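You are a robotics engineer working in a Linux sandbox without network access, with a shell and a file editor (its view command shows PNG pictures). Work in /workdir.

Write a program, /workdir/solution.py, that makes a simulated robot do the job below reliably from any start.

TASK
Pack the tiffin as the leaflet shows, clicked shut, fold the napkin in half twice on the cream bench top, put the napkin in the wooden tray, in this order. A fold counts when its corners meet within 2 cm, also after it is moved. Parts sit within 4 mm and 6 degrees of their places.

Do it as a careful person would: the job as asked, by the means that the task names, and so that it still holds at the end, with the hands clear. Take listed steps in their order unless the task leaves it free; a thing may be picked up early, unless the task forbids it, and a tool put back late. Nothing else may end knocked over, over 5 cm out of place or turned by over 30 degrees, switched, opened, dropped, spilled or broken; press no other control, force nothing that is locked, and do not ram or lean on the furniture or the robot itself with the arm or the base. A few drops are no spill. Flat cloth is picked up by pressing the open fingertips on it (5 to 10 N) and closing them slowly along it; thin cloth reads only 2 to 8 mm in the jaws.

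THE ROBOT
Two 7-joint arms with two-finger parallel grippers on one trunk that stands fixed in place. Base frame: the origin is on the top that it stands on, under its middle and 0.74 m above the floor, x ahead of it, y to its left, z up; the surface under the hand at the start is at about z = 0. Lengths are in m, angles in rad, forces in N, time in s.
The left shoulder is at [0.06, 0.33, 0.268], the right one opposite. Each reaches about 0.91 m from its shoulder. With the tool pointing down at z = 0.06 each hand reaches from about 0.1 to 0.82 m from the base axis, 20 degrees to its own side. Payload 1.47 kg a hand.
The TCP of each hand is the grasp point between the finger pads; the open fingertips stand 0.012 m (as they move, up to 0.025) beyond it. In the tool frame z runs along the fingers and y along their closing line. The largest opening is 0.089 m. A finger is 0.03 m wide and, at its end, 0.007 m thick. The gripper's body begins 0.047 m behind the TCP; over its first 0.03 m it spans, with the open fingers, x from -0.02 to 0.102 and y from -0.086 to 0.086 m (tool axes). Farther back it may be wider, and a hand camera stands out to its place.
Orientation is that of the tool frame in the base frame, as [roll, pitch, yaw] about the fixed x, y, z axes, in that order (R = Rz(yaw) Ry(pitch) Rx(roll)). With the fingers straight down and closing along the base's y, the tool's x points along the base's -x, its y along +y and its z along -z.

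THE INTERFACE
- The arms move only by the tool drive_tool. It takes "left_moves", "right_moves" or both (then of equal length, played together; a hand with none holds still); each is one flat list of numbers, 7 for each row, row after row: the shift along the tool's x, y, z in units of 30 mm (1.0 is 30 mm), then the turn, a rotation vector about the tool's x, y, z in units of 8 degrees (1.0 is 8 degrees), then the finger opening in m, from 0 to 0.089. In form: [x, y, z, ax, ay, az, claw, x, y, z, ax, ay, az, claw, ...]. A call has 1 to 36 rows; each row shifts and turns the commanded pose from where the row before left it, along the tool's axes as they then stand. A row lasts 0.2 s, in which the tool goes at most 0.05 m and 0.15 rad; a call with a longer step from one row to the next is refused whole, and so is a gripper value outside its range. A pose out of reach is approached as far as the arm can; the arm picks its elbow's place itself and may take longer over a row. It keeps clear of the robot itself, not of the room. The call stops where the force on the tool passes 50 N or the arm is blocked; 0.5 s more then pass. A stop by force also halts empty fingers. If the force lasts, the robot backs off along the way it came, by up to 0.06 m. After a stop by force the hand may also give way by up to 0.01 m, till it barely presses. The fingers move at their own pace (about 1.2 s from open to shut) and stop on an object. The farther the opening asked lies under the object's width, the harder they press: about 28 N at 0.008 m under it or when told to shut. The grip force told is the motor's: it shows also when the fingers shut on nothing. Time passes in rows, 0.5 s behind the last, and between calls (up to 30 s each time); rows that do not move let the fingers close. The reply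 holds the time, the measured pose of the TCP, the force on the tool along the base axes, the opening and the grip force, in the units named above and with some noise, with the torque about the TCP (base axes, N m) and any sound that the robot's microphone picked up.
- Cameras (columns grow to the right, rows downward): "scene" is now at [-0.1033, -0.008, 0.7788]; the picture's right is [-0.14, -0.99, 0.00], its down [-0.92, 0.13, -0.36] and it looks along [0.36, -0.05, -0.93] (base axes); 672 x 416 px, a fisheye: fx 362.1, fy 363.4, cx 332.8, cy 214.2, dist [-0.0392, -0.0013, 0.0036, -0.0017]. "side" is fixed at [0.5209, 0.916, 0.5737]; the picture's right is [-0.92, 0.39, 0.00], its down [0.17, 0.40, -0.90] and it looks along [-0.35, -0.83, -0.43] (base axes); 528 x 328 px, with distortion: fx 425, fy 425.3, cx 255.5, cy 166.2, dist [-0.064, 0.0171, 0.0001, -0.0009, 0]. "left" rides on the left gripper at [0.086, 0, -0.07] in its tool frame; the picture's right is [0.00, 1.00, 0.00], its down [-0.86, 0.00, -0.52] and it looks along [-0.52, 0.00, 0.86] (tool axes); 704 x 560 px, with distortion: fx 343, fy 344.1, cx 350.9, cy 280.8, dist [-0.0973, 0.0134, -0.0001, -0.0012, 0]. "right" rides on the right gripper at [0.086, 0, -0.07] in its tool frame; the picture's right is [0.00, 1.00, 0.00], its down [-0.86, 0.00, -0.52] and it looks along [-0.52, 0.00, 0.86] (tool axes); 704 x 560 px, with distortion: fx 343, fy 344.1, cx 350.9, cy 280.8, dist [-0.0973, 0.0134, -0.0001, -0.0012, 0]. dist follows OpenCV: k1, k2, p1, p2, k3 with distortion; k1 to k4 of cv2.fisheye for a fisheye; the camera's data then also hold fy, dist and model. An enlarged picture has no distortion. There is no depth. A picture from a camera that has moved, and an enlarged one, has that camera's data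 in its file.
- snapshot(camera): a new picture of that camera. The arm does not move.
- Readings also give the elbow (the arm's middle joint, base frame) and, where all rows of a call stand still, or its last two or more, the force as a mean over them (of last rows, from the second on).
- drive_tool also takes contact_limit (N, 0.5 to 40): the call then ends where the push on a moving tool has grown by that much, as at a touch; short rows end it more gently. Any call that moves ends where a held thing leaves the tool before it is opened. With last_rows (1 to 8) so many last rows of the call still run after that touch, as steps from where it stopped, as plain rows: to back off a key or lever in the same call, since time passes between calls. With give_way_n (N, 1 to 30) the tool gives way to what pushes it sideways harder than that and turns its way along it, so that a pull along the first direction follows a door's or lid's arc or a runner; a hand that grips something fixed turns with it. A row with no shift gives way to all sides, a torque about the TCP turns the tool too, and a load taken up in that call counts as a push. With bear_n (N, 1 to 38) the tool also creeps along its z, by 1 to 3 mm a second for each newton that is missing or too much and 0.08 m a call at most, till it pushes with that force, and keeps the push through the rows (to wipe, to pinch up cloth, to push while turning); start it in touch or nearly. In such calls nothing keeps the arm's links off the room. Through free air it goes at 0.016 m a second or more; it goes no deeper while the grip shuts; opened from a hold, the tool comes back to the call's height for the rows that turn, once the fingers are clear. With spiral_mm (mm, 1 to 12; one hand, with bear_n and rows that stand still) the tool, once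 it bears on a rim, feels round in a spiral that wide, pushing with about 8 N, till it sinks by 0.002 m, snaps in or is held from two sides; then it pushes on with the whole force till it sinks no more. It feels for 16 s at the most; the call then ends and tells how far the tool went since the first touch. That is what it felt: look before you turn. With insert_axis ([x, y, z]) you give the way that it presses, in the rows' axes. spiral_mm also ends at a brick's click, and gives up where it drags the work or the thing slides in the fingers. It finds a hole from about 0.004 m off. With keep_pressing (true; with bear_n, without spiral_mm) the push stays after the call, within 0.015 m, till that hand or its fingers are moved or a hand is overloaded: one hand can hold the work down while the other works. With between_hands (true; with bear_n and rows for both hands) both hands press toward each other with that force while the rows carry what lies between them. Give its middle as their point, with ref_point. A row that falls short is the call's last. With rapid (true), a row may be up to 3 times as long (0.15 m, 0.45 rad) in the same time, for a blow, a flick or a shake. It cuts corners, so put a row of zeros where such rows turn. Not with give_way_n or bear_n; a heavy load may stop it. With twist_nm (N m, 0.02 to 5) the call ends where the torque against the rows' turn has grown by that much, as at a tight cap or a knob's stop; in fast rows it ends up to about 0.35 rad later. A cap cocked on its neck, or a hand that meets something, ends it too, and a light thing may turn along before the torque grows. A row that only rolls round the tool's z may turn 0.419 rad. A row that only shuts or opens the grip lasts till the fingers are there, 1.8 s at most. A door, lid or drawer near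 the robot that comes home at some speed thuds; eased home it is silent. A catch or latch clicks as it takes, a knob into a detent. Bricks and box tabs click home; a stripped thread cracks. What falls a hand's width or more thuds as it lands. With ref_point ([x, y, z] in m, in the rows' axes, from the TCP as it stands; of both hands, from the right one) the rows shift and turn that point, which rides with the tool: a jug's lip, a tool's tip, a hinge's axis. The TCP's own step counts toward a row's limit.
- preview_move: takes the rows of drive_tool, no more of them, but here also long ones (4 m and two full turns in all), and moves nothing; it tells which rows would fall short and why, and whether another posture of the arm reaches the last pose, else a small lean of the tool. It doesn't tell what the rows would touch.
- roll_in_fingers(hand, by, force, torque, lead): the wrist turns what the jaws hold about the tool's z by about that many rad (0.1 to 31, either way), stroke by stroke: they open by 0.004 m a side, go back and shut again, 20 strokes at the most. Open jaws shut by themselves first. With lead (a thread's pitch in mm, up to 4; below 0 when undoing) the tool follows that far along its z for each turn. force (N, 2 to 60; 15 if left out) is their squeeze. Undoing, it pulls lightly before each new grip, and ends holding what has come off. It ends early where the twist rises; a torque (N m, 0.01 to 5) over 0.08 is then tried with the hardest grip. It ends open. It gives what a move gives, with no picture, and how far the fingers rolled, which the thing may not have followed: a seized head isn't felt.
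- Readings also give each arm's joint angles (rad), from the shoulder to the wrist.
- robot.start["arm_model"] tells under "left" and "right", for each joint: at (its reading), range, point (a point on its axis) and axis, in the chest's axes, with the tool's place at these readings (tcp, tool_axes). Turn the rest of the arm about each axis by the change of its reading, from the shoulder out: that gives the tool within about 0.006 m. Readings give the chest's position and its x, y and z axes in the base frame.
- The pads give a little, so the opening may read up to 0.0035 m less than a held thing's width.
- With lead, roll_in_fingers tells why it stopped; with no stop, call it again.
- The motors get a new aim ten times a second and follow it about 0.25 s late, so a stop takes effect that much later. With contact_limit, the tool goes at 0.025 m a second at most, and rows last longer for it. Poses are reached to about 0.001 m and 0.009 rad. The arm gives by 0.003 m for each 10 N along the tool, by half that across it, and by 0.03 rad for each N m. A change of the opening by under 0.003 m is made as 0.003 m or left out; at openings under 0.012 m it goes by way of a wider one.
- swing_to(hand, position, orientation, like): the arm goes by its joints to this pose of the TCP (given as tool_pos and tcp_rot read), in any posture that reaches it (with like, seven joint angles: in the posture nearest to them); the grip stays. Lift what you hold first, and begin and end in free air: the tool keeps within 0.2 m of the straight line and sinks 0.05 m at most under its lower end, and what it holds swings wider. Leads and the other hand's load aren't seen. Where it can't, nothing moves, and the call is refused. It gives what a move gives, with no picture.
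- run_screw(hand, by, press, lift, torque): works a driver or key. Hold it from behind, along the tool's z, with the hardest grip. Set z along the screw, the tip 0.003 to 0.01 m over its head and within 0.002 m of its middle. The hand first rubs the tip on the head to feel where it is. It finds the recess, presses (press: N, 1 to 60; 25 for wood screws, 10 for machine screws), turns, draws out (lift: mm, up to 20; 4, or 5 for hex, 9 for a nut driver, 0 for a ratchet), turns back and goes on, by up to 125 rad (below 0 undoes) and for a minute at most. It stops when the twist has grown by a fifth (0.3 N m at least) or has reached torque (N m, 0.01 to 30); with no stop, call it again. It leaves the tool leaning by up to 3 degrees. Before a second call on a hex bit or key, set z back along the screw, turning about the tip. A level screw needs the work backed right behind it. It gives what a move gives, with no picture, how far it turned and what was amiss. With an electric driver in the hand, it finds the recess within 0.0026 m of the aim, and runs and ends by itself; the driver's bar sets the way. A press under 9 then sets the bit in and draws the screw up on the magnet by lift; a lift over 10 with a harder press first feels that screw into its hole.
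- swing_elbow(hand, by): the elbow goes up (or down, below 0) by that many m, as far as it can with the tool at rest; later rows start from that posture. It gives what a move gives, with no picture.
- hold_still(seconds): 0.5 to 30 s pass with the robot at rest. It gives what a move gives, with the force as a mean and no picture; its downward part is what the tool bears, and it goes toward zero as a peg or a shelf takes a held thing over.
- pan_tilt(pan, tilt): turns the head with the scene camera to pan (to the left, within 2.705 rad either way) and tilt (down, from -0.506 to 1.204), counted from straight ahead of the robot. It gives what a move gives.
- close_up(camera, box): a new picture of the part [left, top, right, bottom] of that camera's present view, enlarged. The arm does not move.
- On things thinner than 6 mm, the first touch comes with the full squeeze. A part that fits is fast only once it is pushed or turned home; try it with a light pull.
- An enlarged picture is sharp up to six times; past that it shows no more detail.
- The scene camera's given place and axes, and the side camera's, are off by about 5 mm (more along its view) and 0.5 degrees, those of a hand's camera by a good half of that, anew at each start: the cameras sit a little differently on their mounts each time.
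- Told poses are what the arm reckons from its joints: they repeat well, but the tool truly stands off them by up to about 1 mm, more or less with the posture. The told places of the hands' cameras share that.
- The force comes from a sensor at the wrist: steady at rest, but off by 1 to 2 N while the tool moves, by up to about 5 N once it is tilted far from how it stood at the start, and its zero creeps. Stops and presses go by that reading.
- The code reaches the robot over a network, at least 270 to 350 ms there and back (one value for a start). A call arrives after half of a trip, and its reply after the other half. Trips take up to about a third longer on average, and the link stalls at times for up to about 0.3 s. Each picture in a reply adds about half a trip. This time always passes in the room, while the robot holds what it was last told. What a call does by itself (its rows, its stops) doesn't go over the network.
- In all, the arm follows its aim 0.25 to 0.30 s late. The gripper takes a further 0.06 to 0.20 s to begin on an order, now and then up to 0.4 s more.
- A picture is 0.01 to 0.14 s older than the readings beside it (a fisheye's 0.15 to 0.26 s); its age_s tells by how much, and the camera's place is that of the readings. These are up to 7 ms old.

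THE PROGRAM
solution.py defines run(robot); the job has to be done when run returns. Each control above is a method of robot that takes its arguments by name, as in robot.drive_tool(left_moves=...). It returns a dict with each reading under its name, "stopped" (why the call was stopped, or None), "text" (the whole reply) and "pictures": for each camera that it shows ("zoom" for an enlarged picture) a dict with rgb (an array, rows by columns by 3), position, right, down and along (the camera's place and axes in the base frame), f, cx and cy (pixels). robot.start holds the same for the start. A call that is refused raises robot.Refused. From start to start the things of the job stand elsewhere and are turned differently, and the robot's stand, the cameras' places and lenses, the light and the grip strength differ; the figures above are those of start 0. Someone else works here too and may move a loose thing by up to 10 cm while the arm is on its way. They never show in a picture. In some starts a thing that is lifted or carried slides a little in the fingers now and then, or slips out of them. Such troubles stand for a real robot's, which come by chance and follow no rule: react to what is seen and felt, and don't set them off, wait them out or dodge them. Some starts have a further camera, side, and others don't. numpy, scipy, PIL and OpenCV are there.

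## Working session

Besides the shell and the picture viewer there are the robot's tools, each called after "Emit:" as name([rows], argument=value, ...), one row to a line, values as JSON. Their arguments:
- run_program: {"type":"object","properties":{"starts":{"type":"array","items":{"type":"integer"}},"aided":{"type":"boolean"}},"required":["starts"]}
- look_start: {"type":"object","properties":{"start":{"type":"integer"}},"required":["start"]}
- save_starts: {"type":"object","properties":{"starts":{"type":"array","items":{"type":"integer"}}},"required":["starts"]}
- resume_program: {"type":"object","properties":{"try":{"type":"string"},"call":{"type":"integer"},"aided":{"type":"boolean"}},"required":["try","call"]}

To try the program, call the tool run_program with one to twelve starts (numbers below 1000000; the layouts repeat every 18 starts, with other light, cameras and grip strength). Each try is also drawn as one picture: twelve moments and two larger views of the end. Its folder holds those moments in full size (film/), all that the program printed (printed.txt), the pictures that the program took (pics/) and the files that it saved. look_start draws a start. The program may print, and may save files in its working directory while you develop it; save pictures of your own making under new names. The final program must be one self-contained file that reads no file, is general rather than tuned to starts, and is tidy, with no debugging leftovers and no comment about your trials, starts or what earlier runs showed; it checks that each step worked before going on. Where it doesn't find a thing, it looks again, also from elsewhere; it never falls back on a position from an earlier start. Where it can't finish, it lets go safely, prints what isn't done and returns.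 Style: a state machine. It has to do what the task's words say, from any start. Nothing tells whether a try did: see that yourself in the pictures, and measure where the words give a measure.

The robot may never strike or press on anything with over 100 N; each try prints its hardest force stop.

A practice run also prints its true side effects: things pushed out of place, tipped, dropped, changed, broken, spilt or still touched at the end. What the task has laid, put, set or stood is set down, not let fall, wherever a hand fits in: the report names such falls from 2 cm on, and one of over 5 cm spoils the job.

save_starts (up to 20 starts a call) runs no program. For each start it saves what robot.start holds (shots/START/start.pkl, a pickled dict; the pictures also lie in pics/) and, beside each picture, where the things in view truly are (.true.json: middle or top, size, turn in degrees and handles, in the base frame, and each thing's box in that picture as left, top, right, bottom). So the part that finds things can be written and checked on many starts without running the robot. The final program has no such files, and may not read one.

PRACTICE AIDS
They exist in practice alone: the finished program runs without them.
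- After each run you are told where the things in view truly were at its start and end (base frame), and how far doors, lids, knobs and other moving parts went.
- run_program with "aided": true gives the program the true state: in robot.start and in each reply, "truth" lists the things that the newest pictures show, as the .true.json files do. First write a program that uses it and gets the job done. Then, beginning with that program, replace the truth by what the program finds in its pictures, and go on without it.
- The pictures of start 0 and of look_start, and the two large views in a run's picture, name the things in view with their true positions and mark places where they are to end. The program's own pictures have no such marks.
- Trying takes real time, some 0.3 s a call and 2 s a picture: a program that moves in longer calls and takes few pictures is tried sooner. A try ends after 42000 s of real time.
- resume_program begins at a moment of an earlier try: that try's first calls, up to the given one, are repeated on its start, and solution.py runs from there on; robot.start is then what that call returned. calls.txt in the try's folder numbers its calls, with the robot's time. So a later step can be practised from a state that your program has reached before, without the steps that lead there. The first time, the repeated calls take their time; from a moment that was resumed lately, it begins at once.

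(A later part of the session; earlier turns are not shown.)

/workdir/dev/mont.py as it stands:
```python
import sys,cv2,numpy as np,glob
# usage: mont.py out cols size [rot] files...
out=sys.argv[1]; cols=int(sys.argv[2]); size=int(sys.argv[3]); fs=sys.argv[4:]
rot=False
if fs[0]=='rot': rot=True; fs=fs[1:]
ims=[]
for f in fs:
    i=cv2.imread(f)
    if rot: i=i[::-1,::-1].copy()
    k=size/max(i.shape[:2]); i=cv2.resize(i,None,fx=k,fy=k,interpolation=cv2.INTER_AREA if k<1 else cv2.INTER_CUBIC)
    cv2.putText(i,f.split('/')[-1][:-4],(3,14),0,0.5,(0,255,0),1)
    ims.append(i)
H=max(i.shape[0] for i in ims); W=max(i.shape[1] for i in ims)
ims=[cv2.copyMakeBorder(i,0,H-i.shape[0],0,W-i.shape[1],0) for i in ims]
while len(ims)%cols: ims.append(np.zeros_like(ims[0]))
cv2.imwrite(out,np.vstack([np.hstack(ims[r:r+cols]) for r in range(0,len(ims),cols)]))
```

View /workdir/v/a.png

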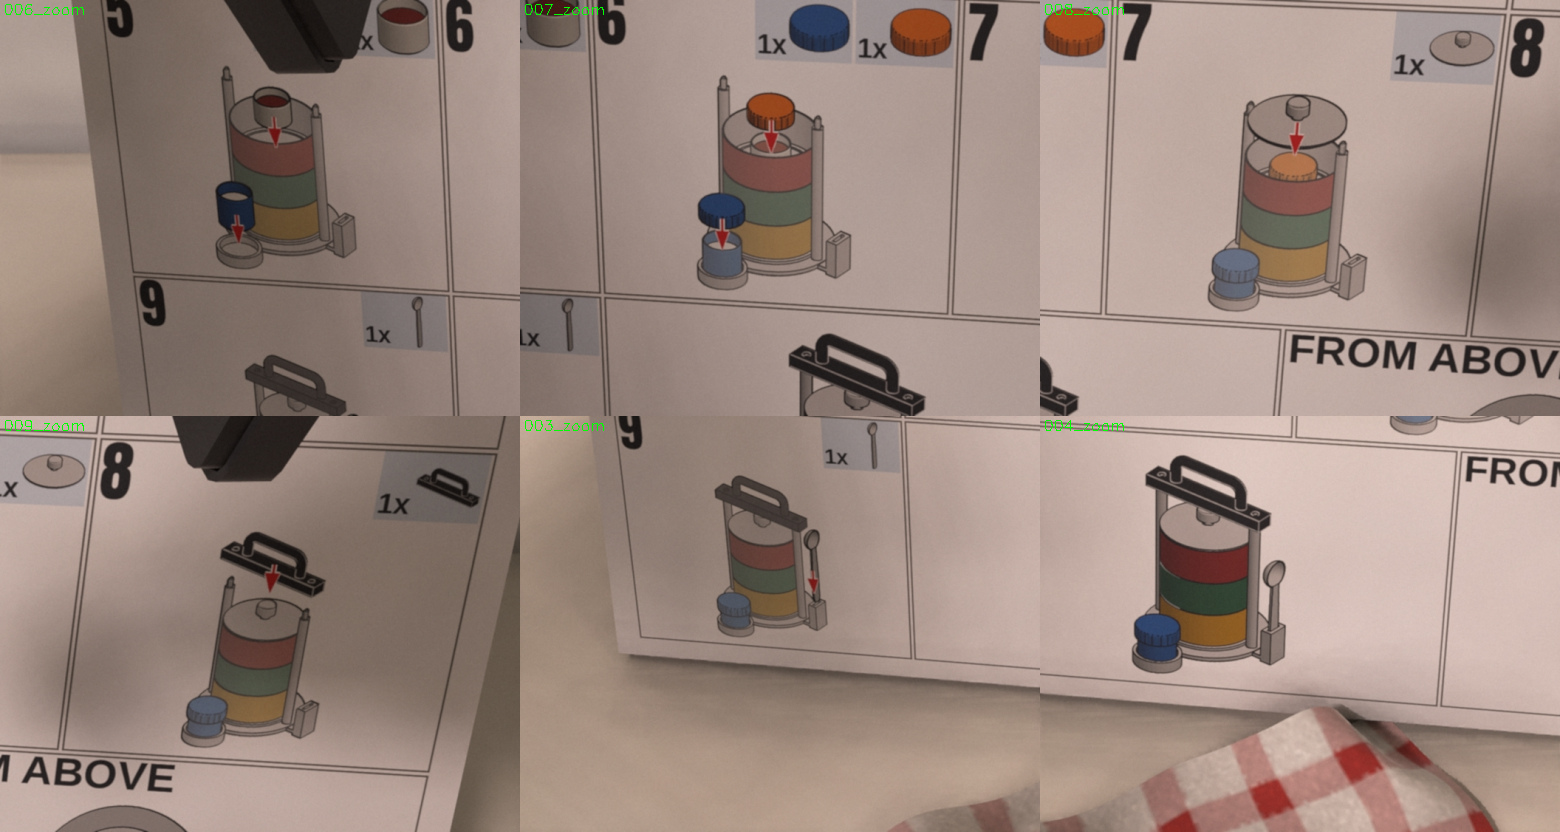

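View /workdir/v/b.png

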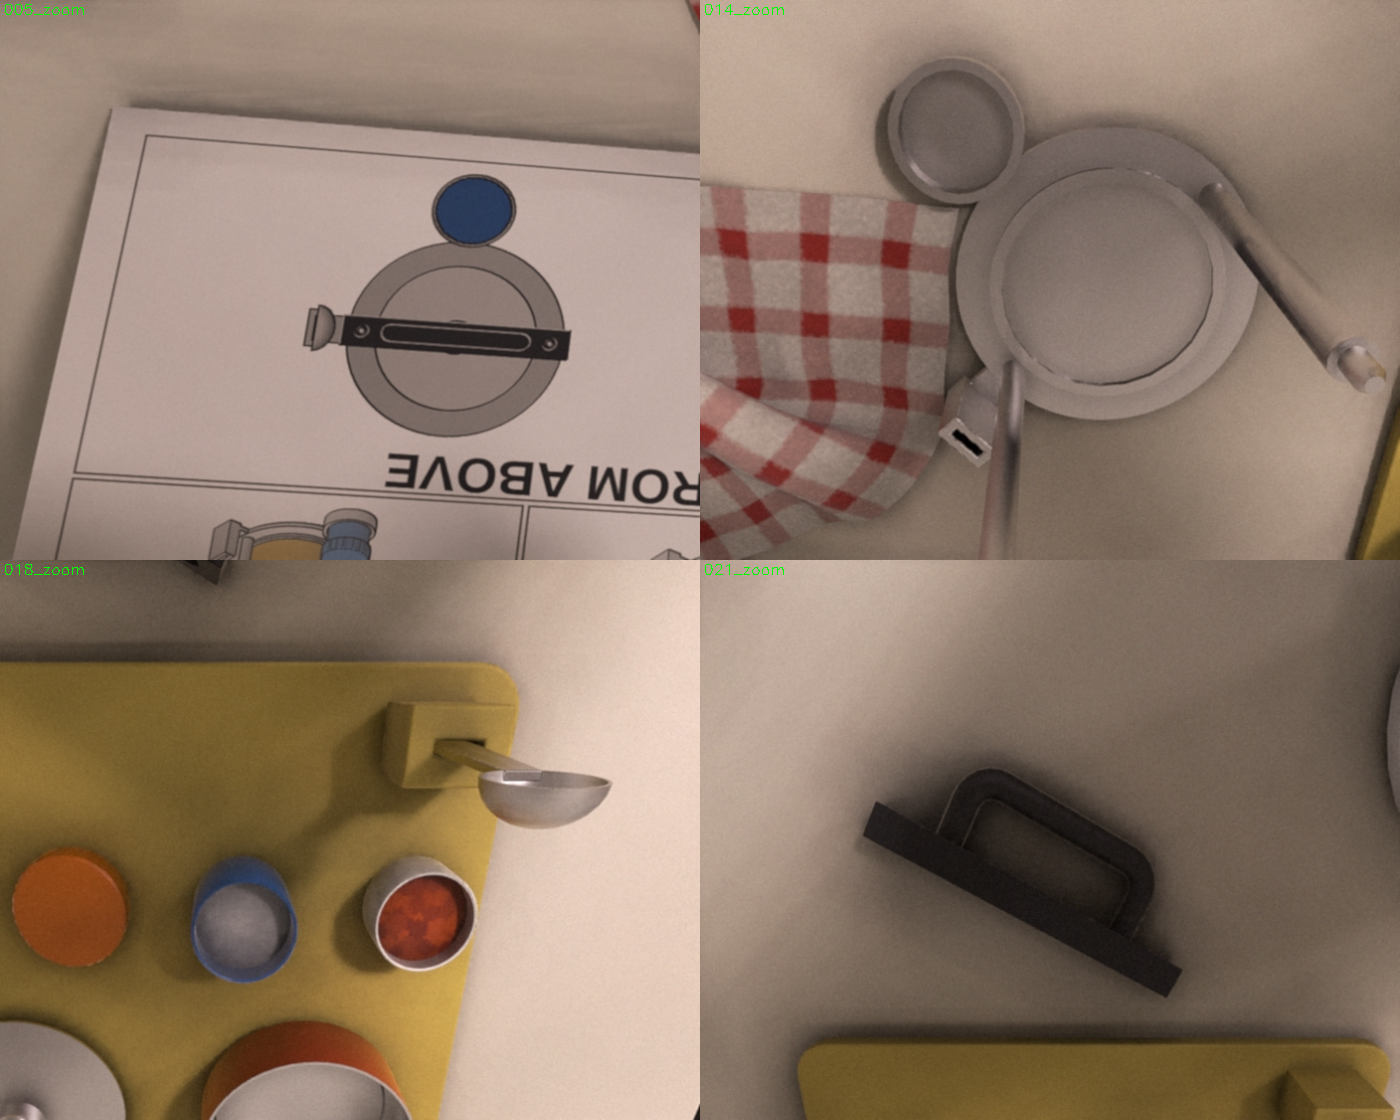

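View /workdir/v/c.png

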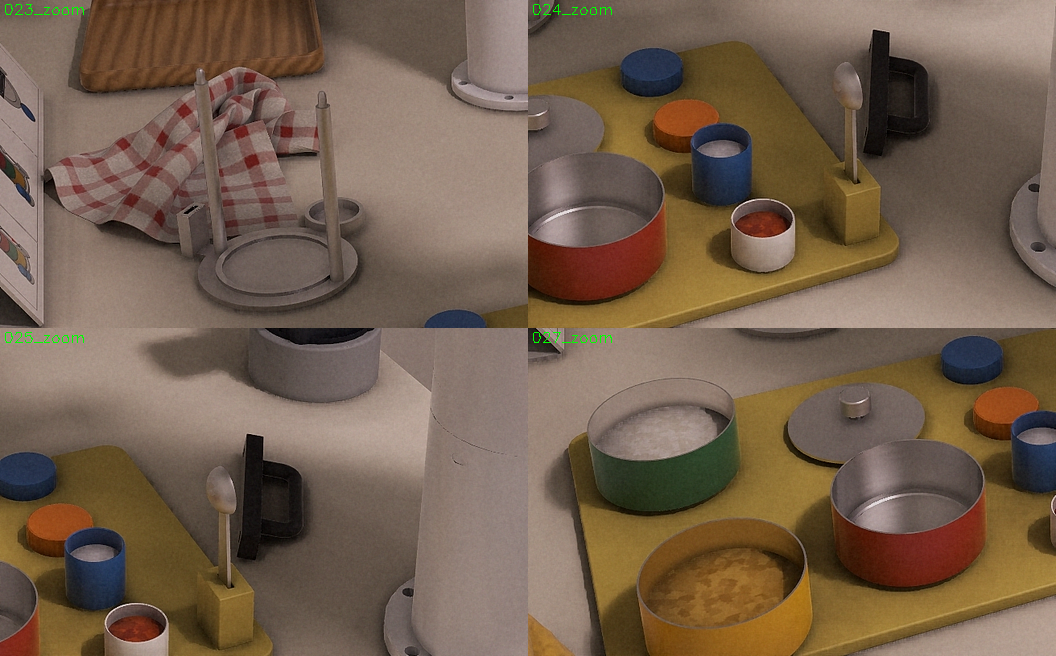

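```bash
cd /workdir
cat > dev/kin.py <<'EOF'
import pickle, numpy as np
from scipy.spatial.transform import Rotation as Rot
for s in (0,2):
    d=pickle.load(open(f'/workdir/shots/{s}/start.pkl','rb'))
    for h in ('left','right'):
        m=d['arm_model'][h]
        P=np.array(m['point']);A=np.array(m['axis']);q=-np.array(m['at'])
        R=np.eye(3);t=np.zeros(3);pts=[];axs=[]
        for i in range(7):
            pts.append(R@P[i]+t);axs.append(R@A[i])
            Ri=Rot.from_rotvec(A[i]/np.linalg.norm(A[i])*q[i]).as_matrix()
            t=t+R@(P[i]-Ri@P[i]);R=R@Ri
        print(s,h,d[h+'_joint angles']);print(np.round(np.hstack([pts,axs]),3));print(np.round(R@m['tcp']+t,4),np.round(R@np.array(m['tool_axes']).T,3).tolist())
for s in range(18):
    d=pickle.load(open(f'/workdir/shots/{s}/start.pkl','rb'))
    print(s,d['left_joint angles'],d['right_joint angles'],d['left_tool_pos'],d['left_tcp_rot'][2],d['right_tool_pos'],d['right_tcp_rot'][2])
EOF
python3 dev/kin.py | tail -38
```

```text
 [-0.041 -0.33   0.732 -0.    -0.     1.   ]]
[-0.0409 -0.33    0.8823] [[-1.0, -0.0, -0.0], [0.0, -1.0, -0.0], [-0.0, -0.0, 1.0]]
2 left [-1.513, -0.265, -0.03, 2.009, -0.007, 1.396, 1.599]
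[[ 0.06   0.33   0.     0.     0.    -1.   ]
 [ 0.06   0.33   0.     0.     1.     0.   ]
 [ 0.06   0.33   0.293  0.    -0.    -1.   ]
 [ 0.112  0.33   0.293  0.     1.    -0.   ]
 [ 0.035  0.33   0.635  0.    -0.    -1.   ]
 [ 0.035  0.33   0.635  0.     1.    -0.   ]
 [-0.041  0.33   0.733  0.    -0.    -1.   ]]
[-0.0412  0.33    0.8823] [[-1.0, -0.0, -0.0], [0.0, -1.0, 0.0], [-0.0, 0.0, 1.0]]
2 right [0.757, 0.124, 0.133, 1.515, -0.016, 1.504, -2.253]
[[ 0.06  -0.33   0.     0.     0.     1.   ]
 [ 0.06  -0.33   0.     0.     1.     0.   ]
 [ 0.06  -0.33   0.293  0.    -0.     1.   ]
 [ 0.113 -0.33   0.293  0.     1.     0.   ]
 [ 0.035 -0.33   0.636  0.    -0.     1.   ]
 [ 0.035 -0.33   0.636  0.     1.    -0.   ]
 [-0.041 -0.33   0.733 -0.     0.     1.   ]]
[-0.0408 -0.33    0.8823] [[-1.0, -0.0, -0.0], [0.0, -1.0, 0.0], [-0.0, 0.0, 1.0]]
0 [0.475, -0.119, 0.028, 2.014, 0.003, 1.244, -2.639] [1.286, -0.744, -0.791, 2.318, -0.511, 1.421, -2.41] [0.4481, 0.1164, 0.282] -3.14 [0.3897, -0.2499, 0.277] -3.14
1 [1.293, -0.456, -0.911, 2.117, -0.367, 1.333, -2.616] [0.738, -0.133, -0.23, 2.028, -0.031, 1.243, -2.62] [0.4549, 0.248, 0.2878] 3.142 [0.4466, -0.1215, 0.2813] 3.142
2 [-1.513, -0.265, -0.03, 2.009, -0.007, 1.396, 1.599] [0.757, 0.124, 0.133, 1.515, -0.016, 1.504, -2.253] [0.0689, 0.7305, 0.3349] 3.14 [0.3859, 0.063, 0.3603] -3.14
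3 [-1.534, -0.255, -0.014, 2.197, -0.005, 1.197, 1.595] [0.749, 0.045, 0.089, 1.785, -0.003, 1.311, -2.302] [0.068, 0.7307, 0.2658] 3.141 [0.3903, 0.0356, 0.2987] 3.142
4 [1.438, -0.852, -0.757, 2.121, -0.55, 1.691, -2.334] [0.761, -0.232, -0.087, 2.059, -0.021, 1.312, -2.461] [0.3817, 0.2617, 0.3502] -3.14 [0.384, -0.0774, 0.306] -3.142
5 [-1.52, -0.265, -0.026, 2.115, -0.007, 1.292, 1.597] [0.749, 0.353, 0.086, 1.506, -0.03, 1.283, -2.3] [0.0681, 0.7305, 0.2979] -3.141 [0.454, 0.0912, 0.2556] 3.138
6 [0.848, -0.274, -0.188, 2.14, -0.054, 1.272, -2.457] [1.276, -0.834, -0.677, 2.142, -0.485, 1.691, -2.428] [0.381, 0.0932, 0.2905] -3.14 [0.3683, -0.2802, 0.3583] 3.142
7 [-1.517, -0.257, -0.028, 1.922, -0.007, 1.477, 1.597] [0.812, 0.131, 0.077, 1.499, -0.01, 1.511, -2.253] [0.0682, 0.7303, 0.3625] -3.141 [0.3861, 0.0652, 0.362] -3.142
8 [-1.513, -0.267, -0.031, 2.093, -0.009, 1.314, 1.599] [0.761, 0.056, 0.086, 1.709, -0.005, 1.379, -2.293] [0.0682, 0.7308, 0.3063] 3.14 [0.3893, 0.0405, 0.3207] 3.142
9 [-1.536, -0.246, -0.012, 2.224, -0.002, 1.162, 1.595] [0.806, 0.096, 0.066, 1.63, -0.007, 1.415, -2.269] [0.068, 0.7306, 0.2538] -3.14 [0.3874, 0.0566, 0.3311] 3.141
10 [1.395, -0.892, -0.754, 2.196, -0.564, 1.665, -2.34] [0.654, -0.199, 0.026, 2.059, 0.005, 1.281, -2.463] [0.3747, 0.2707, 0.3316] 3.14 [0.3858, -0.0648, 0.2952] 3.14
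11 [1.431, -0.665, -0.88, 2.253, -0.508, 1.379, -2.365] [0.524, -0.089, -0.005, 2.044, 0.0, 1.187, -2.623] [0.4085, 0.218, 0.2735] -3.14 [0.4502, -0.1081, 0.2612] -3.142
12 [1.031, -0.625, -0.394, 2.159, -0.227, 1.569, -2.433] [0.977, -0.356, -0.318, 2.135, -0.11, 1.349, -2.44] [0.3394, 0.1956, 0.3628] -3.138 [0.374, -0.1156, 0.3122] 3.142
13 [-1.515, -0.265, -0.03, 1.986, -0.007, 1.417, 1.599] [0.77, 0.075, 0.082, 1.567, -0.005, 1.499, -2.29] [0.0685, 0.7308, 0.3431] 3.142 [0.3892, 0.0432, 0.362] -3.141
14 [-1.517, -0.265, -0.026, 1.986, -0.009, 1.421, 1.6] [0.773, 0.072, 0.082, 1.632, -0.005, 1.44, -2.288] [0.069, 0.7303, 0.3429] 3.141 [0.3889, 0.0449, 0.3418] -3.142
15 [-1.534, -0.25, -0.014, 2.211, -0.003, 1.182, 1.595] [0.719, 0.304, 0.08, 1.58, -0.024, 1.258, -2.339] [0.0686, 0.7306, 0.2598] 3.142 [0.4574, 0.0696, 0.2537] -3.14
16 [-1.513, -0.265, -0.033, 2.101, -0.01, 1.307, 1.599] [0.805, 0.108, 0.079, 1.723, -0.01, 1.311, -2.258] [0.0677, 0.73, 0.3024] 3.142 [0.3867, 0.0622, 0.2937] -3.14
17 [-1.52, -0.257, -0.026, 1.922, -0.007, 1.477, 1.597] [0.738, 0.038, 0.094, 1.808, -0.003, 1.297, -2.307] [0.0679, 0.7305, 0.363] -3.142 [0.3899, 0.0322, 0.2939] -3.142
```

```bash
cd /workdir; cat > dev/base1.py <<'EOF'
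import numpy as np, cv2, json, pickle, time
from scipy.spatial.transform import Rotation as Rot
np.set_printoptions(precision=4, suppress=True, linewidth=160)
HANDS = ('left', 'right')
def rz(a): return Rot.from_euler('z', a).as_matrix()
def ry(a): return Rot.from_euler('y', a).as_matrix()
def rx(a): return Rot.from_euler('x', a).as_matrix()
def rotvec(R): return Rot.from_matrix(R).as_rotvec()
def wrap(a): return (a + np.pi) % (2*np.pi) - np.pi
DOWN = np.diag([1.0, -1.0, -1.0])
D = np.pi/180
def down(yaw=0.0, pitch=0.0, roll=0.0):
    """camera side (tool x) towards yaw; pitch>0: fingers point to the camera side"""
    return rz(yaw) @ DOWN @ ry(pitch) @ rx(roll)

class Kin:
    def __init__(s, start, h):
        m = start['arm_model'][h]
        C = np.array(start['chest axes']).T; o = np.array(start['chest position'])
        s.at = np.array(m['at']); s.lim = np.array(m['range'])
        s.P = np.array(m['point']) + o
        s.A = np.array(m['axis']); s.A /= np.linalg.norm(s.A, axis=1)[:, None]
        s.tcp = np.array(m['tcp']) + o; s.R = Rot.from_matrix(np.array(m['tool_axes']).T).as_matrix()
        s.base = s.P[0]; s.sign = np.sign(s.A[0][2])
    def fk(s, q):
        R = np.eye(3); t = np.zeros(3); pts = []; axs = []
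        Rs = Rot.from_rotvec(s.A*(q - s.at)[:, None]).as_matrix()
        for P, A, Ri in zip(s.P, s.A, Rs):
            pts.append(R@P + t); axs.append(R@A)
            t = t + R@(P - Ri@P); R = R@Ri
        return R@s.tcp + t, R@s.R, np.array(pts), np.array(axs)
    def ik(s, p, R, seed=None):
        if seed is None:
            az = np.arctan2(*(p - s.base)[1::-1])
            seed = np.array([s.sign*az, 0, 0, 2.0, 0, 1.2, 0])
            Rs = s.fk(seed)[1]
            x = Rs.T @ R[:, 0]
            seed[6] = np.clip(s.sign*np.arctan2(x[1], x[0]), -3, 3)
        q = np.array(seed, float)
        for i in range(80):
            pp, RR, pts, axs = s.fk(q)
            e = np.r_[p - pp, 0.3*rotvec(R@RR.T)]
            J = np.vstack([np.cross(axs, pp - pts).T, 0.3*axs.T])
            Ji = J.T @ np.linalg.inv(J@J.T + 1e-4*np.eye(6))
            pull = np.zeros(7); pull[2] = -0.3*q[2] if i < 50 else 0
            dq = Ji@e + pull - Ji@(J@pull)
            q = np.clip(q + dq*min(1, 0.4/(np.abs(dq).max() + 1e-9)), s.lim[:, 0] + 0.03, s.lim[:, 1] - 0.03)
            if np.abs(dq).max() < 1e-3: break
        return q, np.linalg.norm(e)

class Bot:
    def __init__(s, robot):
        s.r = robot; s.last = robot.start
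        s.grip = {h: min(0.089, robot.start[h+'_grip_width']) for h in HANDS}
        s.kin = {h: Kin(robot.start, h) for h in HANDS} if 'arm_model' in robot.start else None
        s.verbose = True
    def pose(s, h):
        return np.array(s.last[h+'_tool_pos']), Rot.from_euler('xyz', s.last[h+'_tcp_rot']).as_matrix()
    def q(s, h): return np.array(s.last[h+'_joint angles'])
    def report(s, h, p=None, R=None):
        p1, R1 = s.pose(h)
        e = '' if p is None else 'err %s %.3f' % (np.round((p1-p)*1000, 1), np.linalg.norm(rotvec(R1.T@R)))
        extra = [l for l in s.last['text'].split('\n') if not l.startswith(('left_', 'right_', 'time_s', 'chest', 'head'))]
        if s.verbose: print('%.0f' % s.last['time_s'], h[0], p1, e, 'F', s.last[h+'_force'], 'w', s.last[h+'_grip_width'], s.last[h+'_grasp_force'], 'q', np.round(s.q(h), 2), s.last['stopped'] or '', *extra)
    def rows(s, poses):
        out = []
        for (p0, R0, _), (p1, R1, g) in zip(poses, poses[1:]):
            out.append([*(R0.T@(p1-p0)/0.03), *(rotvec(R0.T@R1)/(8*D)), g])
        return out
    def path(s, ways, step=0.045, turn=0.14, **kw):
        """ways: hand -> list of (p, R, g) with None for unchanged"""
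        tr = {h: [(*s.pose(h), s.grip[h])] for h in ways}
        for k in range(len(next(iter(ways.values())))):
            seg = {}; n = 1
            for h in ways:
                p0, R0, g0 = tr[h][-1]; p, R, g = ways[h][k]
                p = p0 if p is None else np.array(p, float); R = R0 if R is None else R; g = g0 if g is None else g
                rv = rotvec(R0.T@R); seg[h] = (p0, R0, p, rv, g)
                n = max(n, int(np.ceil(max(np.linalg.norm(p-p0)/step, np.linalg.norm(rv)/turn))))
            for h, (p0, R0, p, rv, g) in seg.items():
                tr[h] += [(p0 + (p-p0)*i/n, R0@Rot.from_rotvec(rv*i/n).as_matrix(), g) for i in range(1, n+1)]
        rows = {h: s.rows(tr[h]) for h in tr}
        for i in range(0, len(next(iter(rows.values()))), 36):
            s.last = s.r.drive_tool(**{h+'_moves': [float(x) for r in rows[h][i:i+36] for x in r] for h in rows}, **kw)
            if s.last['stopped']: break
        for h in tr:
            s.grip[h] = tr[h][-1][2]; s.report(h, *tr[h][-1][:2])
        return s.last
    def move(s, h, p=None, R=None, g=None, **kw):
        return s.path({h: [(p, R, g)]}, **kw)
    def still(s, gs, **kw):
        s.last = s.r.drive_tool(**{h+'_moves': [float(x) for g in gs[h] for x in [0]*6+[g]] for h in gs}, **kw)
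        for h in gs: s.grip[h] = gs[h][-1]; s.report(h)
    def swing(s, h, p, R, like=None):
        p = np.array(p, float)
        q = s.kin[h].ik(p, R)[0] if like is None else like
        s.last = s.r.swing_to(hand=h, position=[float(x) for x in p], orientation=[float(x) for x in Rot.from_matrix(R).as_euler('xyz')], like=[float(x) for x in q])
        s.report(h, p, R)
    def snap(s, cam):
        r = s.r.snapshot(camera=cam)
        s.truth = {t['name']: t for t in r.get('truth', [])}
        return r['pictures'][cam]
    def zoom(s, cam, c, P, half):
        u, v = project(c, np.array([P], float))[0]
        r = s.r.close_up(camera=cam, box=[int(u-half), int(v-half), int(u+half), int(v+half)])
        return r['pictures']['zoom']

def project(c, P):
    d = P - c['position']
    x, y, z = d@c['right'], d@c['down'], d@c['along']
    if c.get('model') == 'fisheye':
        r = np.hypot(x, y) + 1e-12; t = np.arctan2(r, z); k = c['dist']
        f = t*(1 + k[0]*t**2 + k[1]*t**4 + k[2]*t**6 + k[3]*t**8)/r
        x, y = x*f, y*f
    else:
        x, y = x/z, y/z
        if 'dist' in c:
            k1, k2, p1, p2, k3 = c['dist']; r2 = x*x + y*y; f = 1 + k1*r2 + k2*r2**2 + k3*r2**3
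            x, y = x*f + 2*p1*x*y + p2*(r2 + 2*x*x), y*f + p1*(r2 + 2*y*y) + 2*p2*x*y
    return np.stack([c['cx'] + c['f']*x, c['cy'] + c.get('fy', c['f'])*y], -1)
EOF
cat dev/base1.py > solution.py; cat >> solution.py <<'EOF'

def run(robot):
    b = Bot(robot)
    t0 = time.time()
    b.swing('left', [0.3,0.35,0.3], down(90*D))
    b.swing('right', [0.33,-0.17,0.25], down(90*D))
    c = b.snap('right'); b.zoom('right', c, [0.37,-0.18,0.01], 230)
    print(b.truth['napkin'])
    b.move('right', [0.3,-0.1,0.2]); b.move('right', [0.3,-0.1,0.2]); b.move('right', [0.3,-0.1,0.2])
    b.still({'right':[0.04]})
    n = b.truth['napkin']; c2 = np.array(n['own_corners'][2]); c3 = np.array(n['own_corners'][3])
    P = c2 + [0.015,-0.03,0]; P[2] = 0
    R = down(-90*D)
    b.move('right', P+[0,0,0.2], down(0)); b.move('right', P+[0,0,0.2], R); b.move('right', P+[0,0,0.05], R)
    c = b.snap('right'); 
    b.move('right', P+[0,0,0.0], contact_limit=3, step=0.004)
    c = b.snap('right')
    b.still({'right':[0.04,0.04,0.036,0.032,0.028,0.024,0.02,0.016,0.012,0.0,0.0]}, bear_n=7)
    c = b.snap('right')
    b.move('right', P+[-0.02,-0.05,0.1], step=0.02)
    c = b.snap('right'); b.snap('side')
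    b.move('right', [0.25,-0.15,0.42], step=0.03)
    c = b.snap('side'); print(b.truth['napkin']); b.zoom('side', c, [0.25,-0.15,0.25], 100)
    c = b.snap('scene'); b.zoom('scene', c, [0.25,-0.15,0.25], 130)
    print('real', time.time()-t0)
EOF
```

```text
(no output)
```

Emit:
run_program(starts=[1], aided=true)

```text
start 1: the program crashed; ended at 9 s after 4 calls; force stops 0; side effects: none; picture: runs/004_start1/film.png
truly, at the start (base frame, m): tiffin carrier middle [0.271, 0.029, 0.077], turned -91.0 degrees; yellow tin middle [0.462, 0.327, 0.029], turned -92.0 degrees; green tin middle [0.457, 0.207, 0.029], turned -92.0 degrees; red tin middle [0.345, 0.332, 0.029], turned -92.0 degrees; pickle pot middle [0.257, 0.372, 0.022], turned -92.0 degrees; steel cover middle [0.336, 0.185, 0.022], turned 90.0 degrees; tiffin spoon middle [0.206, 0.372, 0.066], turned -92.0 degrees; salt pot middle [0.254, 0.308, 0.027], turned -92.0 degrees; pickle lid middle [0.251, 0.245, 0.016], turned 88.0 degrees; carrying handle middle [0.156, 0.197, 0.014], turned 128.0 degrees; salt lid middle [0.249, 0.177, 0.016], turned 88.0 degrees; napkin middle [0.356, -0.18, 0.014], its own corners [[0.338, -0.231, 0.001], [0.256, -0.178, 0.03], [0.315, -0.033, 0.001], [0.505, -0.216, 0.003]], 41% lying open; cream bench top top [0.332, -0.075, 0.0], turned 90.0 degrees; napkin tray top [0.317, -0.454, 0.005], turned -84.0 degrees; leaflet middle [0.603, -0.175, 0.133], turned -87.0 degrees; yellow chopping board middle [0.345, 0.272, 0.023], turned -92.0 degrees
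truly, at the end (base frame, m): tiffin carrier middle [0.271, 0.029, 0.077], turned -91.0 degrees; yellow tin middle [0.462, 0.327, 0.029], turned -92.0 degrees; green tin middle [0.457, 0.207, 0.029], turned -92.0 degrees; red tin middle [0.345, 0.332, 0.029], turned -92.0 degrees; pickle pot middle [0.257, 0.372, 0.022], turned -92.0 degrees; steel cover middle [0.336, 0.185, 0.022], turned 90.0 degrees; tiffin spoon middle [0.206, 0.372, 0.066], turned -92.0 degrees; salt pot middle [0.254, 0.308, 0.027], turned -92.0 degrees; pickle lid middle [0.251, 0.245, 0.016], turned 88.0 degrees; carrying handle middle [0.156, 0.197, 0.014], turned 128.0 degrees; salt lid middle [0.249, 0.177, 0.016], turned 88.0 degrees; napkin middle [0.356, -0.18, 0.014], its own corners [[0.338, -0.231, 0.001], [0.256, -0.178, 0.03], [0.315, -0.033, 0.001], [0.505, -0.216, 0.003]], 41% lying open; cream bench top top [0.332, -0.075, 0.0], turned 90.0 degrees; napkin tray top [0.317, -0.454, 0.005], turned -84.0 degrees; yellow chopping board middle [0.345, 0.272, 0.023], turned -92.0 degrees; leaflet middle [0.603, -0.175, 0.133], turned -87.0 degrees
6 l [0.3001 0.3497 0.2999] err [ 0.1 -0.3 -0.1] 0.004 F [0.0, 0.0, 0.2] w 0.0888 0.1 q [-0.11 -0.84  0.02  2.51  0.02  1.48  1.47] 
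8 r [ 0.3302 -0.1703  0.2497] err [ 0.2 -0.3 -0.3] 0.004 F [0.2, 0.2, -0.3] w 0.0888 0.1 q [ 0.51 -0.56  0.02  2.49  0.01  1.21 -1.05] 
Traceback (most recent call last):
  File "solution.py", line 127, in run
    c = b.snap('right'); b.zoom('right', c, [0.37,-0.18,0.01], 230)
                         ~~~~~~^^^^^^^^^^^^^^^^^^^^^^^^^^^^^^^^^^^^
  File "solution.py", line 105, in zoom
    r = s.r.close_up(camera=cam, box=[int(u-half), int(v-half), int(u+half), int(v+half)])
Refused: -33 is not a number from 0 to 560
```

```bash
cd /workdir; d=$(ls -d runs/* | tail -1); cat $d/printed.txt; cd $d/pics; python3 /workdir/dev/mont.py /workdir/v/a.png 3 520 $(ls *.png | grep -v ^000 | tail -n +2)
```

```text
6 l [0.3001 0.3497 0.2999] err [ 0.1 -0.3 -0.1] 0.004 F [0.0, 0.0, 0.2] w 0.0888 0.1 q [-0.11 -0.84  0.02  2.51  0.02  1.48  1.47] 
8 r [ 0.3302 -0.1703  0.2497] err [ 0.2 -0.3 -0.3] 0.004 F [0.2, 0.2, -0.3] w 0.0888 0.1 q [ 0.51 -0.56  0.02  2.49  0.01  1.21 -1.05] 
Traceback (most recent call last):
  File "solution.py", line 127, in run
    c = b.snap('right'); b.zoom('right', c, [0.37,-0.18,0.01], 230)
                         ~~~~~~^^^^^^^^^^^^^^^^^^^^^^^^^^^^^^^^^^^^
  File "solution.py", line 105, in zoom
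    r = s.r.close_up(camera=cam, box=[int(u-half), int(v-half), int(u+half), int(v+half)])
Refused: -33 is not a number from 0 to 560Traceback (most recent call last):
  File "/workdir/dev/mont.py", line 5, in <module>
    if fs[0]=='rot': rot=True; fs=fs[1:]
       ~~^^^
IndexError: list index out of range
```

View /workdir/v/a.png

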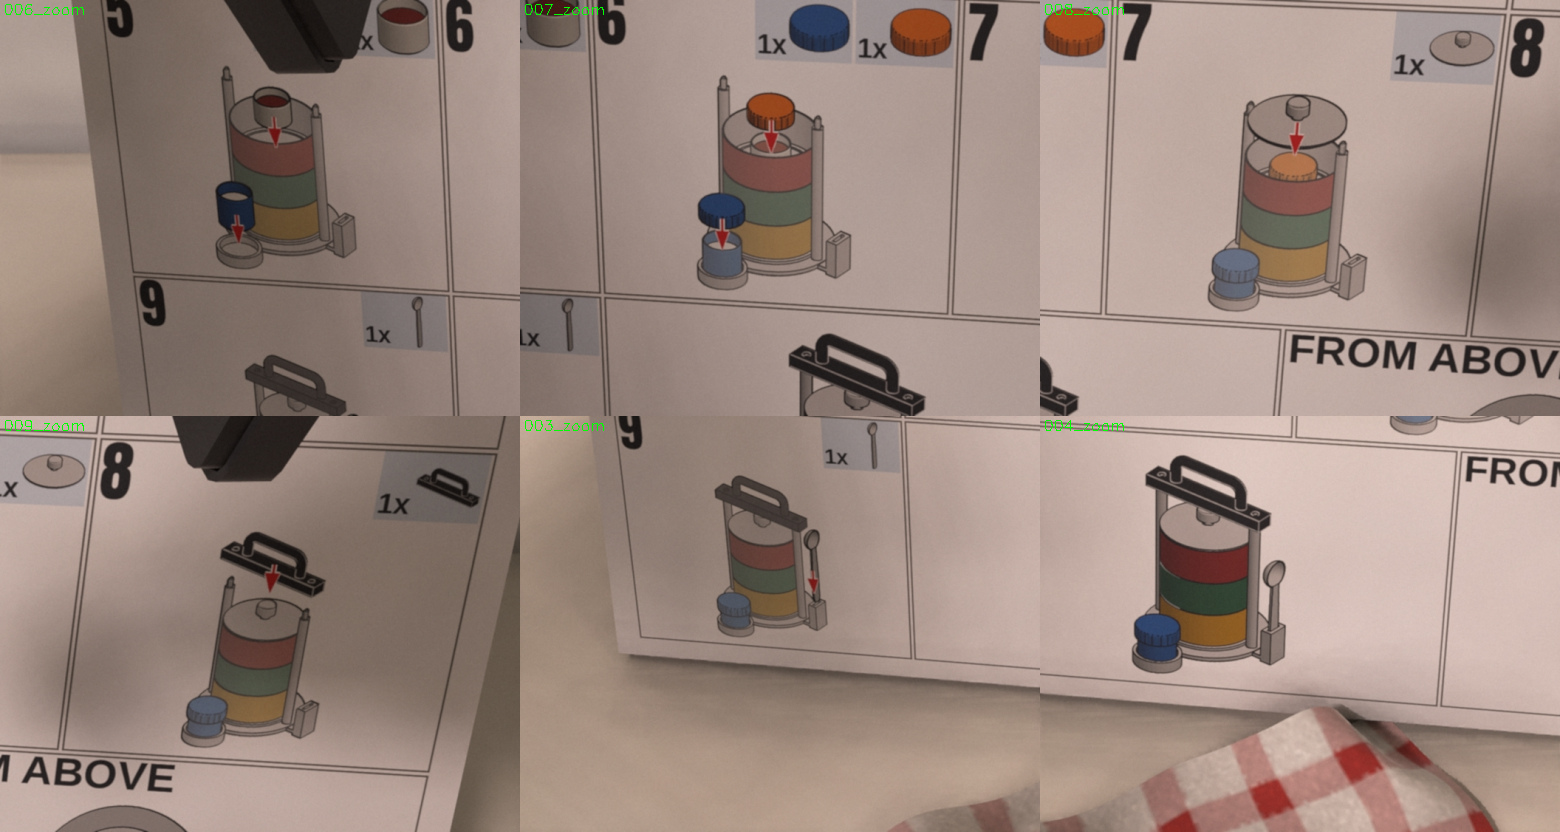

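```bash
cd /workdir; python3 - <<'EOF'
s=open('dev/base1.py').read()
s=s.replace("""        r = s.r.close_up(camera=cam, box=""","""        H, W = c['rgb'].shape[:2]; u = np.clip(u, half, W-half); v = np.clip(v, half, H-half)
        r = s.r.close_up(camera=cam, box=""")
open('dev/base1.py','w').write(s)
EOF
cat > dev/last.sh <<'EOF'
#!/bin/bash
# last.sh cols size [filter]: print last run's log and montage of its pics
rm -f /workdir/v/a.png
d=$(ls -d /workdir/runs/* | tail -1); cd $d/pics
python3 /workdir/dev/mont.py /workdir/v/a.png $1 $2 $(ls *.png | grep -v ^000 | grep -E "${3:-.}")
EOF
chmod +x dev/last.sh
cat dev/base1.py > solution.py; cat >> solution.py <<'EOF'

def run(robot):
    b = Bot(robot)
    t0 = time.time()
    b.swing('left', [0.3,0.35,0.3], down(90*D))
    b.swing('right', [0.33,-0.17,0.25], down(90*D))
    c = b.snap('right'); b.zoom('right', c, [0.37,-0.18,0.01], 200)
    b.move('right', [0.3,-0.1,0.2]); b.move('right', [0.3,-0.1,0.2])
    b.still({'right':[0.04]})
    n = b.truth['napkin']; c2 = np.array(n['own_corners'][2]); c3 = np.array(n['own_corners'][3])
    P = c3 + [-0.027,0.0,0]; P[2] = 0
    R = down(170*D)
    b.move('right', P+[-0.05,0,0.2], R); b.move('right', P+[0,0,0.05], R)
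    c = b.snap('right'); 
    b.move('right', P+[0,0,0.0], contact_limit=3, step=0.004)
    c = b.snap('right')
    b.still({'right':[0.04,0.04,0.036,0.032,0.028,0.024,0.02,0.016,0.012,0.0,0.0]}, bear_n=7)
    c = b.snap('right')
    b.move('right', P+[-0.05,0,0.1], step=0.02)
    c = b.snap('right')
    b.move('right', [0.3,-0.2,0.42], step=0.03)
    c = b.snap('side'); print(b.truth['napkin']); b.zoom('side', c, [0.3,-0.2,0.25], 100)
    c = b.snap('scene'); b.zoom('scene', c, [0.3,-0.2,0.25], 130)
    print('real', time.time()-t0)
EOF
```

```text
(no output)
```

Emit:
run_program(starts=[1], aided=true)

```text
start 1: the program ran to its end; ended at 40 s after 21 calls; force stops 0; side effects: napkin is still touched; picture: runs/005_start1/film.png
truly, at the start (base frame, m): tiffin carrier middle [0.271, 0.029, 0.077], turned -91.0 degrees; yellow tin middle [0.462, 0.327, 0.029], turned -92.0 degrees; green tin middle [0.457, 0.207, 0.029], turned -92.0 degrees; red tin middle [0.345, 0.332, 0.029], turned -92.0 degrees; pickle pot middle [0.257, 0.372, 0.022], turned -92.0 degrees; steel cover middle [0.336, 0.185, 0.022], turned 90.0 degrees; tiffin spoon middle [0.206, 0.372, 0.066], turned -92.0 degrees; salt pot middle [0.254, 0.308, 0.027], turned -92.0 degrees; pickle lid middle [0.251, 0.245, 0.016], turned 88.0 degrees; carrying handle middle [0.156, 0.197, 0.014], turned 128.0 degrees; salt lid middle [0.249, 0.177, 0.016], turned 88.0 degrees; napkin middle [0.356, -0.18, 0.014], its own corners [[0.338, -0.231, 0.001], [0.256, -0.178, 0.03], [0.315, -0.033, 0.001], [0.505, -0.216, 0.003]], 41% lying open; cream bench top top [0.332, -0.075, 0.0], turned 90.0 degrees; napkin tray top [0.317, -0.454, 0.005], turned -84.0 degrees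; leaflet middle [0.603, -0.175, 0.133], turned -87.0 degrees; yellow chopping board middle [0.345, 0.272, 0.023], turned -92.0 degrees
truly, at the end (base frame, m): tiffin carrier middle [0.271, 0.029, 0.077], turned -91.0 degrees; yellow tin middle [0.462, 0.327, 0.029], turned -92.0 degrees; green tin middle [0.457, 0.207, 0.029], turned -92.0 degrees; red tin middle [0.345, 0.332, 0.029], turned -92.0 degrees; pickle pot middle [0.257, 0.372, 0.022], turned -92.0 degrees; steel cover middle [0.336, 0.185, 0.022], turned 90.0 degrees; tiffin spoon middle [0.206, 0.372, 0.066], turned -92.0 degrees; salt pot middle [0.254, 0.308, 0.027], turned -92.0 degrees; pickle lid middle [0.251, 0.245, 0.016], turned 88.0 degrees; carrying handle middle [0.156, 0.197, 0.014], turned 128.0 degrees; salt lid middle [0.249, 0.177, 0.016], turned 88.0 degrees; napkin middle [0.277, -0.192, 0.21], its own corners [[0.289, -0.207, 0.153], [0.224, -0.188, 0.019], [0.293, -0.218, 0.113], [0.329, -0.209, 0.392]], 15% lying open; cream bench top top [0.332, -0.075, 0.0], turned 90.0 degrees; napkin tray top [0.317, -0.454, 0.005], turned -84.0 degrees; yellow chopping board middle [0.345, 0.272, 0.023], turned -92.0 degrees; yellow t-shirt middle [0.63, 0.379, 0.032], its own corners (two of the hem, then the upper outer ends) [[0.551, 0.375, 0.001], [0.623, 0.383, 0.001], [0.679, 0.281, 0.001], [0.575, 0.456, 0.001]], the middle of its top edge [0.714, 0.356, 0.005], 21% lying open
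3 -0.3] 0.004 F [0.2, 0.2, -0.3] w 0.0888 0.1 q [ 0.51 -0.56  0.02  2.49  0.01  1.21 -1.05] 
11 r [ 0.2994 -0.0996  0.1997] err [-0.6  0.4 -0.3] 0.006 F [0.2, -0.1, -0.2] w 0.0888 0.0 q [ 0.59 -0.45  0.17  2.55  0.08  1.04 -0.87]  right joints allow a turn about the tool's z of: [4.712, -3.316]
12 r [ 0.3004 -0.1001  0.2   ] err [ 0.4 -0.1  0. ] 0.004 F [0.3, 0.0, 0.0] w 0.0888 0.0 q [ 0.59 -0.45  0.16  2.55  0.08  1.03 -0.88]  right joints allow a turn about the tool's z of: [4.712, -3.142]
14 r [ 0.3006 -0.1001  0.2   ]  F [0.4, 0.0, -0.1] w 0.04 0.0 q [ 0.59 -0.45  0.16  2.55  0.08  1.03 -0.88]  right joints allow a turn about the tool's z of: [4.712, -3.142]
17 r [ 0.4275 -0.2162  0.2004] err [-0.5 -0.2  0.4] 0.005 F [0.3, -0.2, 0.1] w 0.04 0.1 q [ 0.64 -0.26 -0.32  2.38 -0.1   1.02 -2.59]  right joints allow a turn about the tool's z of: [5.76, -0.524]
18 r [ 0.4789 -0.2167  0.0501] err [ 0.9 -0.7  0.1] 0.005 F [0.4, -0.2, 0.1] w 0.04 0.0 q [ 0.61  0.21 -0.33  2.38  0.12  0.56 -2.79]  right joints allow a turn about the tool's z of: [6.283, -0.349]
21 r [ 0.4785 -0.2148  0.0253] err [ 0.5  1.2 25.3] 0.005 F [-0.1, -0.1, 1.5] w 0.04 0.0 q [ 0.63  0.28 -0.35  2.38  0.19  0.5  -2.84] stopped in row 8 (right hand): the force on the tool changed by as much as was asked; the commanded pose now lies on the row's line, as far along as the tool got right joints allow a turn about the tool's z of: [6.283, -0.349] stopped in row 8 (right hand): the force on the tool changed by as much as was asked; the commanded pose now lies on the row's line, as far along as the tool got
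32 r [ 0.4799 -0.2149  0.0259]  F [-0.1, 0.0, 7.8] w 0.0021 7.7 q [ 0.62  0.28 -0.34  2.38  0.19  0.5  -2.84]  right joints allow a turn about the tool's z of: [6.283, -0.349]
34 r [ 0.4259 -0.2166  0.0961] err [-2.1 -0.6 -3.9] 0.007 F [0.0, 0.1, -0.2] w 0.0021 7.6 q [ 0.67 -0.07 -0.37  2.54 -0.04  0.66 -2.63]  right joints allow a turn about the tool's z of: [5.585, -0.349]
38 r [ 0.301  -0.1991  0.42  ] err [1.  0.9 0. ] 0.002 F [0.1, 0.1, -0.6] w 0.0021 6.9 q [ 0.7  -0.63 -0.12  2.04 -0.07  1.73 -2.38]  right joints allow a turn about the tool's z of: [6.283, -2.094]
{'name': 'napkin', 'centre': [0.277, -0.192, 0.21], 'corners': [[0.224, -0.247, 0.088], [0.328, -0.261, 0.155], [0.331, -0.125, 0.119], [0.277, -0.106, 0.102]], 'top_z': 0.4, 'own_corners': [[0.294, -0.202, 0.153], [0.213, -0.193, 0.02], [0.302, -0.212, 0.113], [0.329, -0.209, 0.392]], 'lies_open': 0.16}
real 92.32755279541016
```

```bash
cd /workdir; dev/last.sh 4 400
```

```text
(no output)
```

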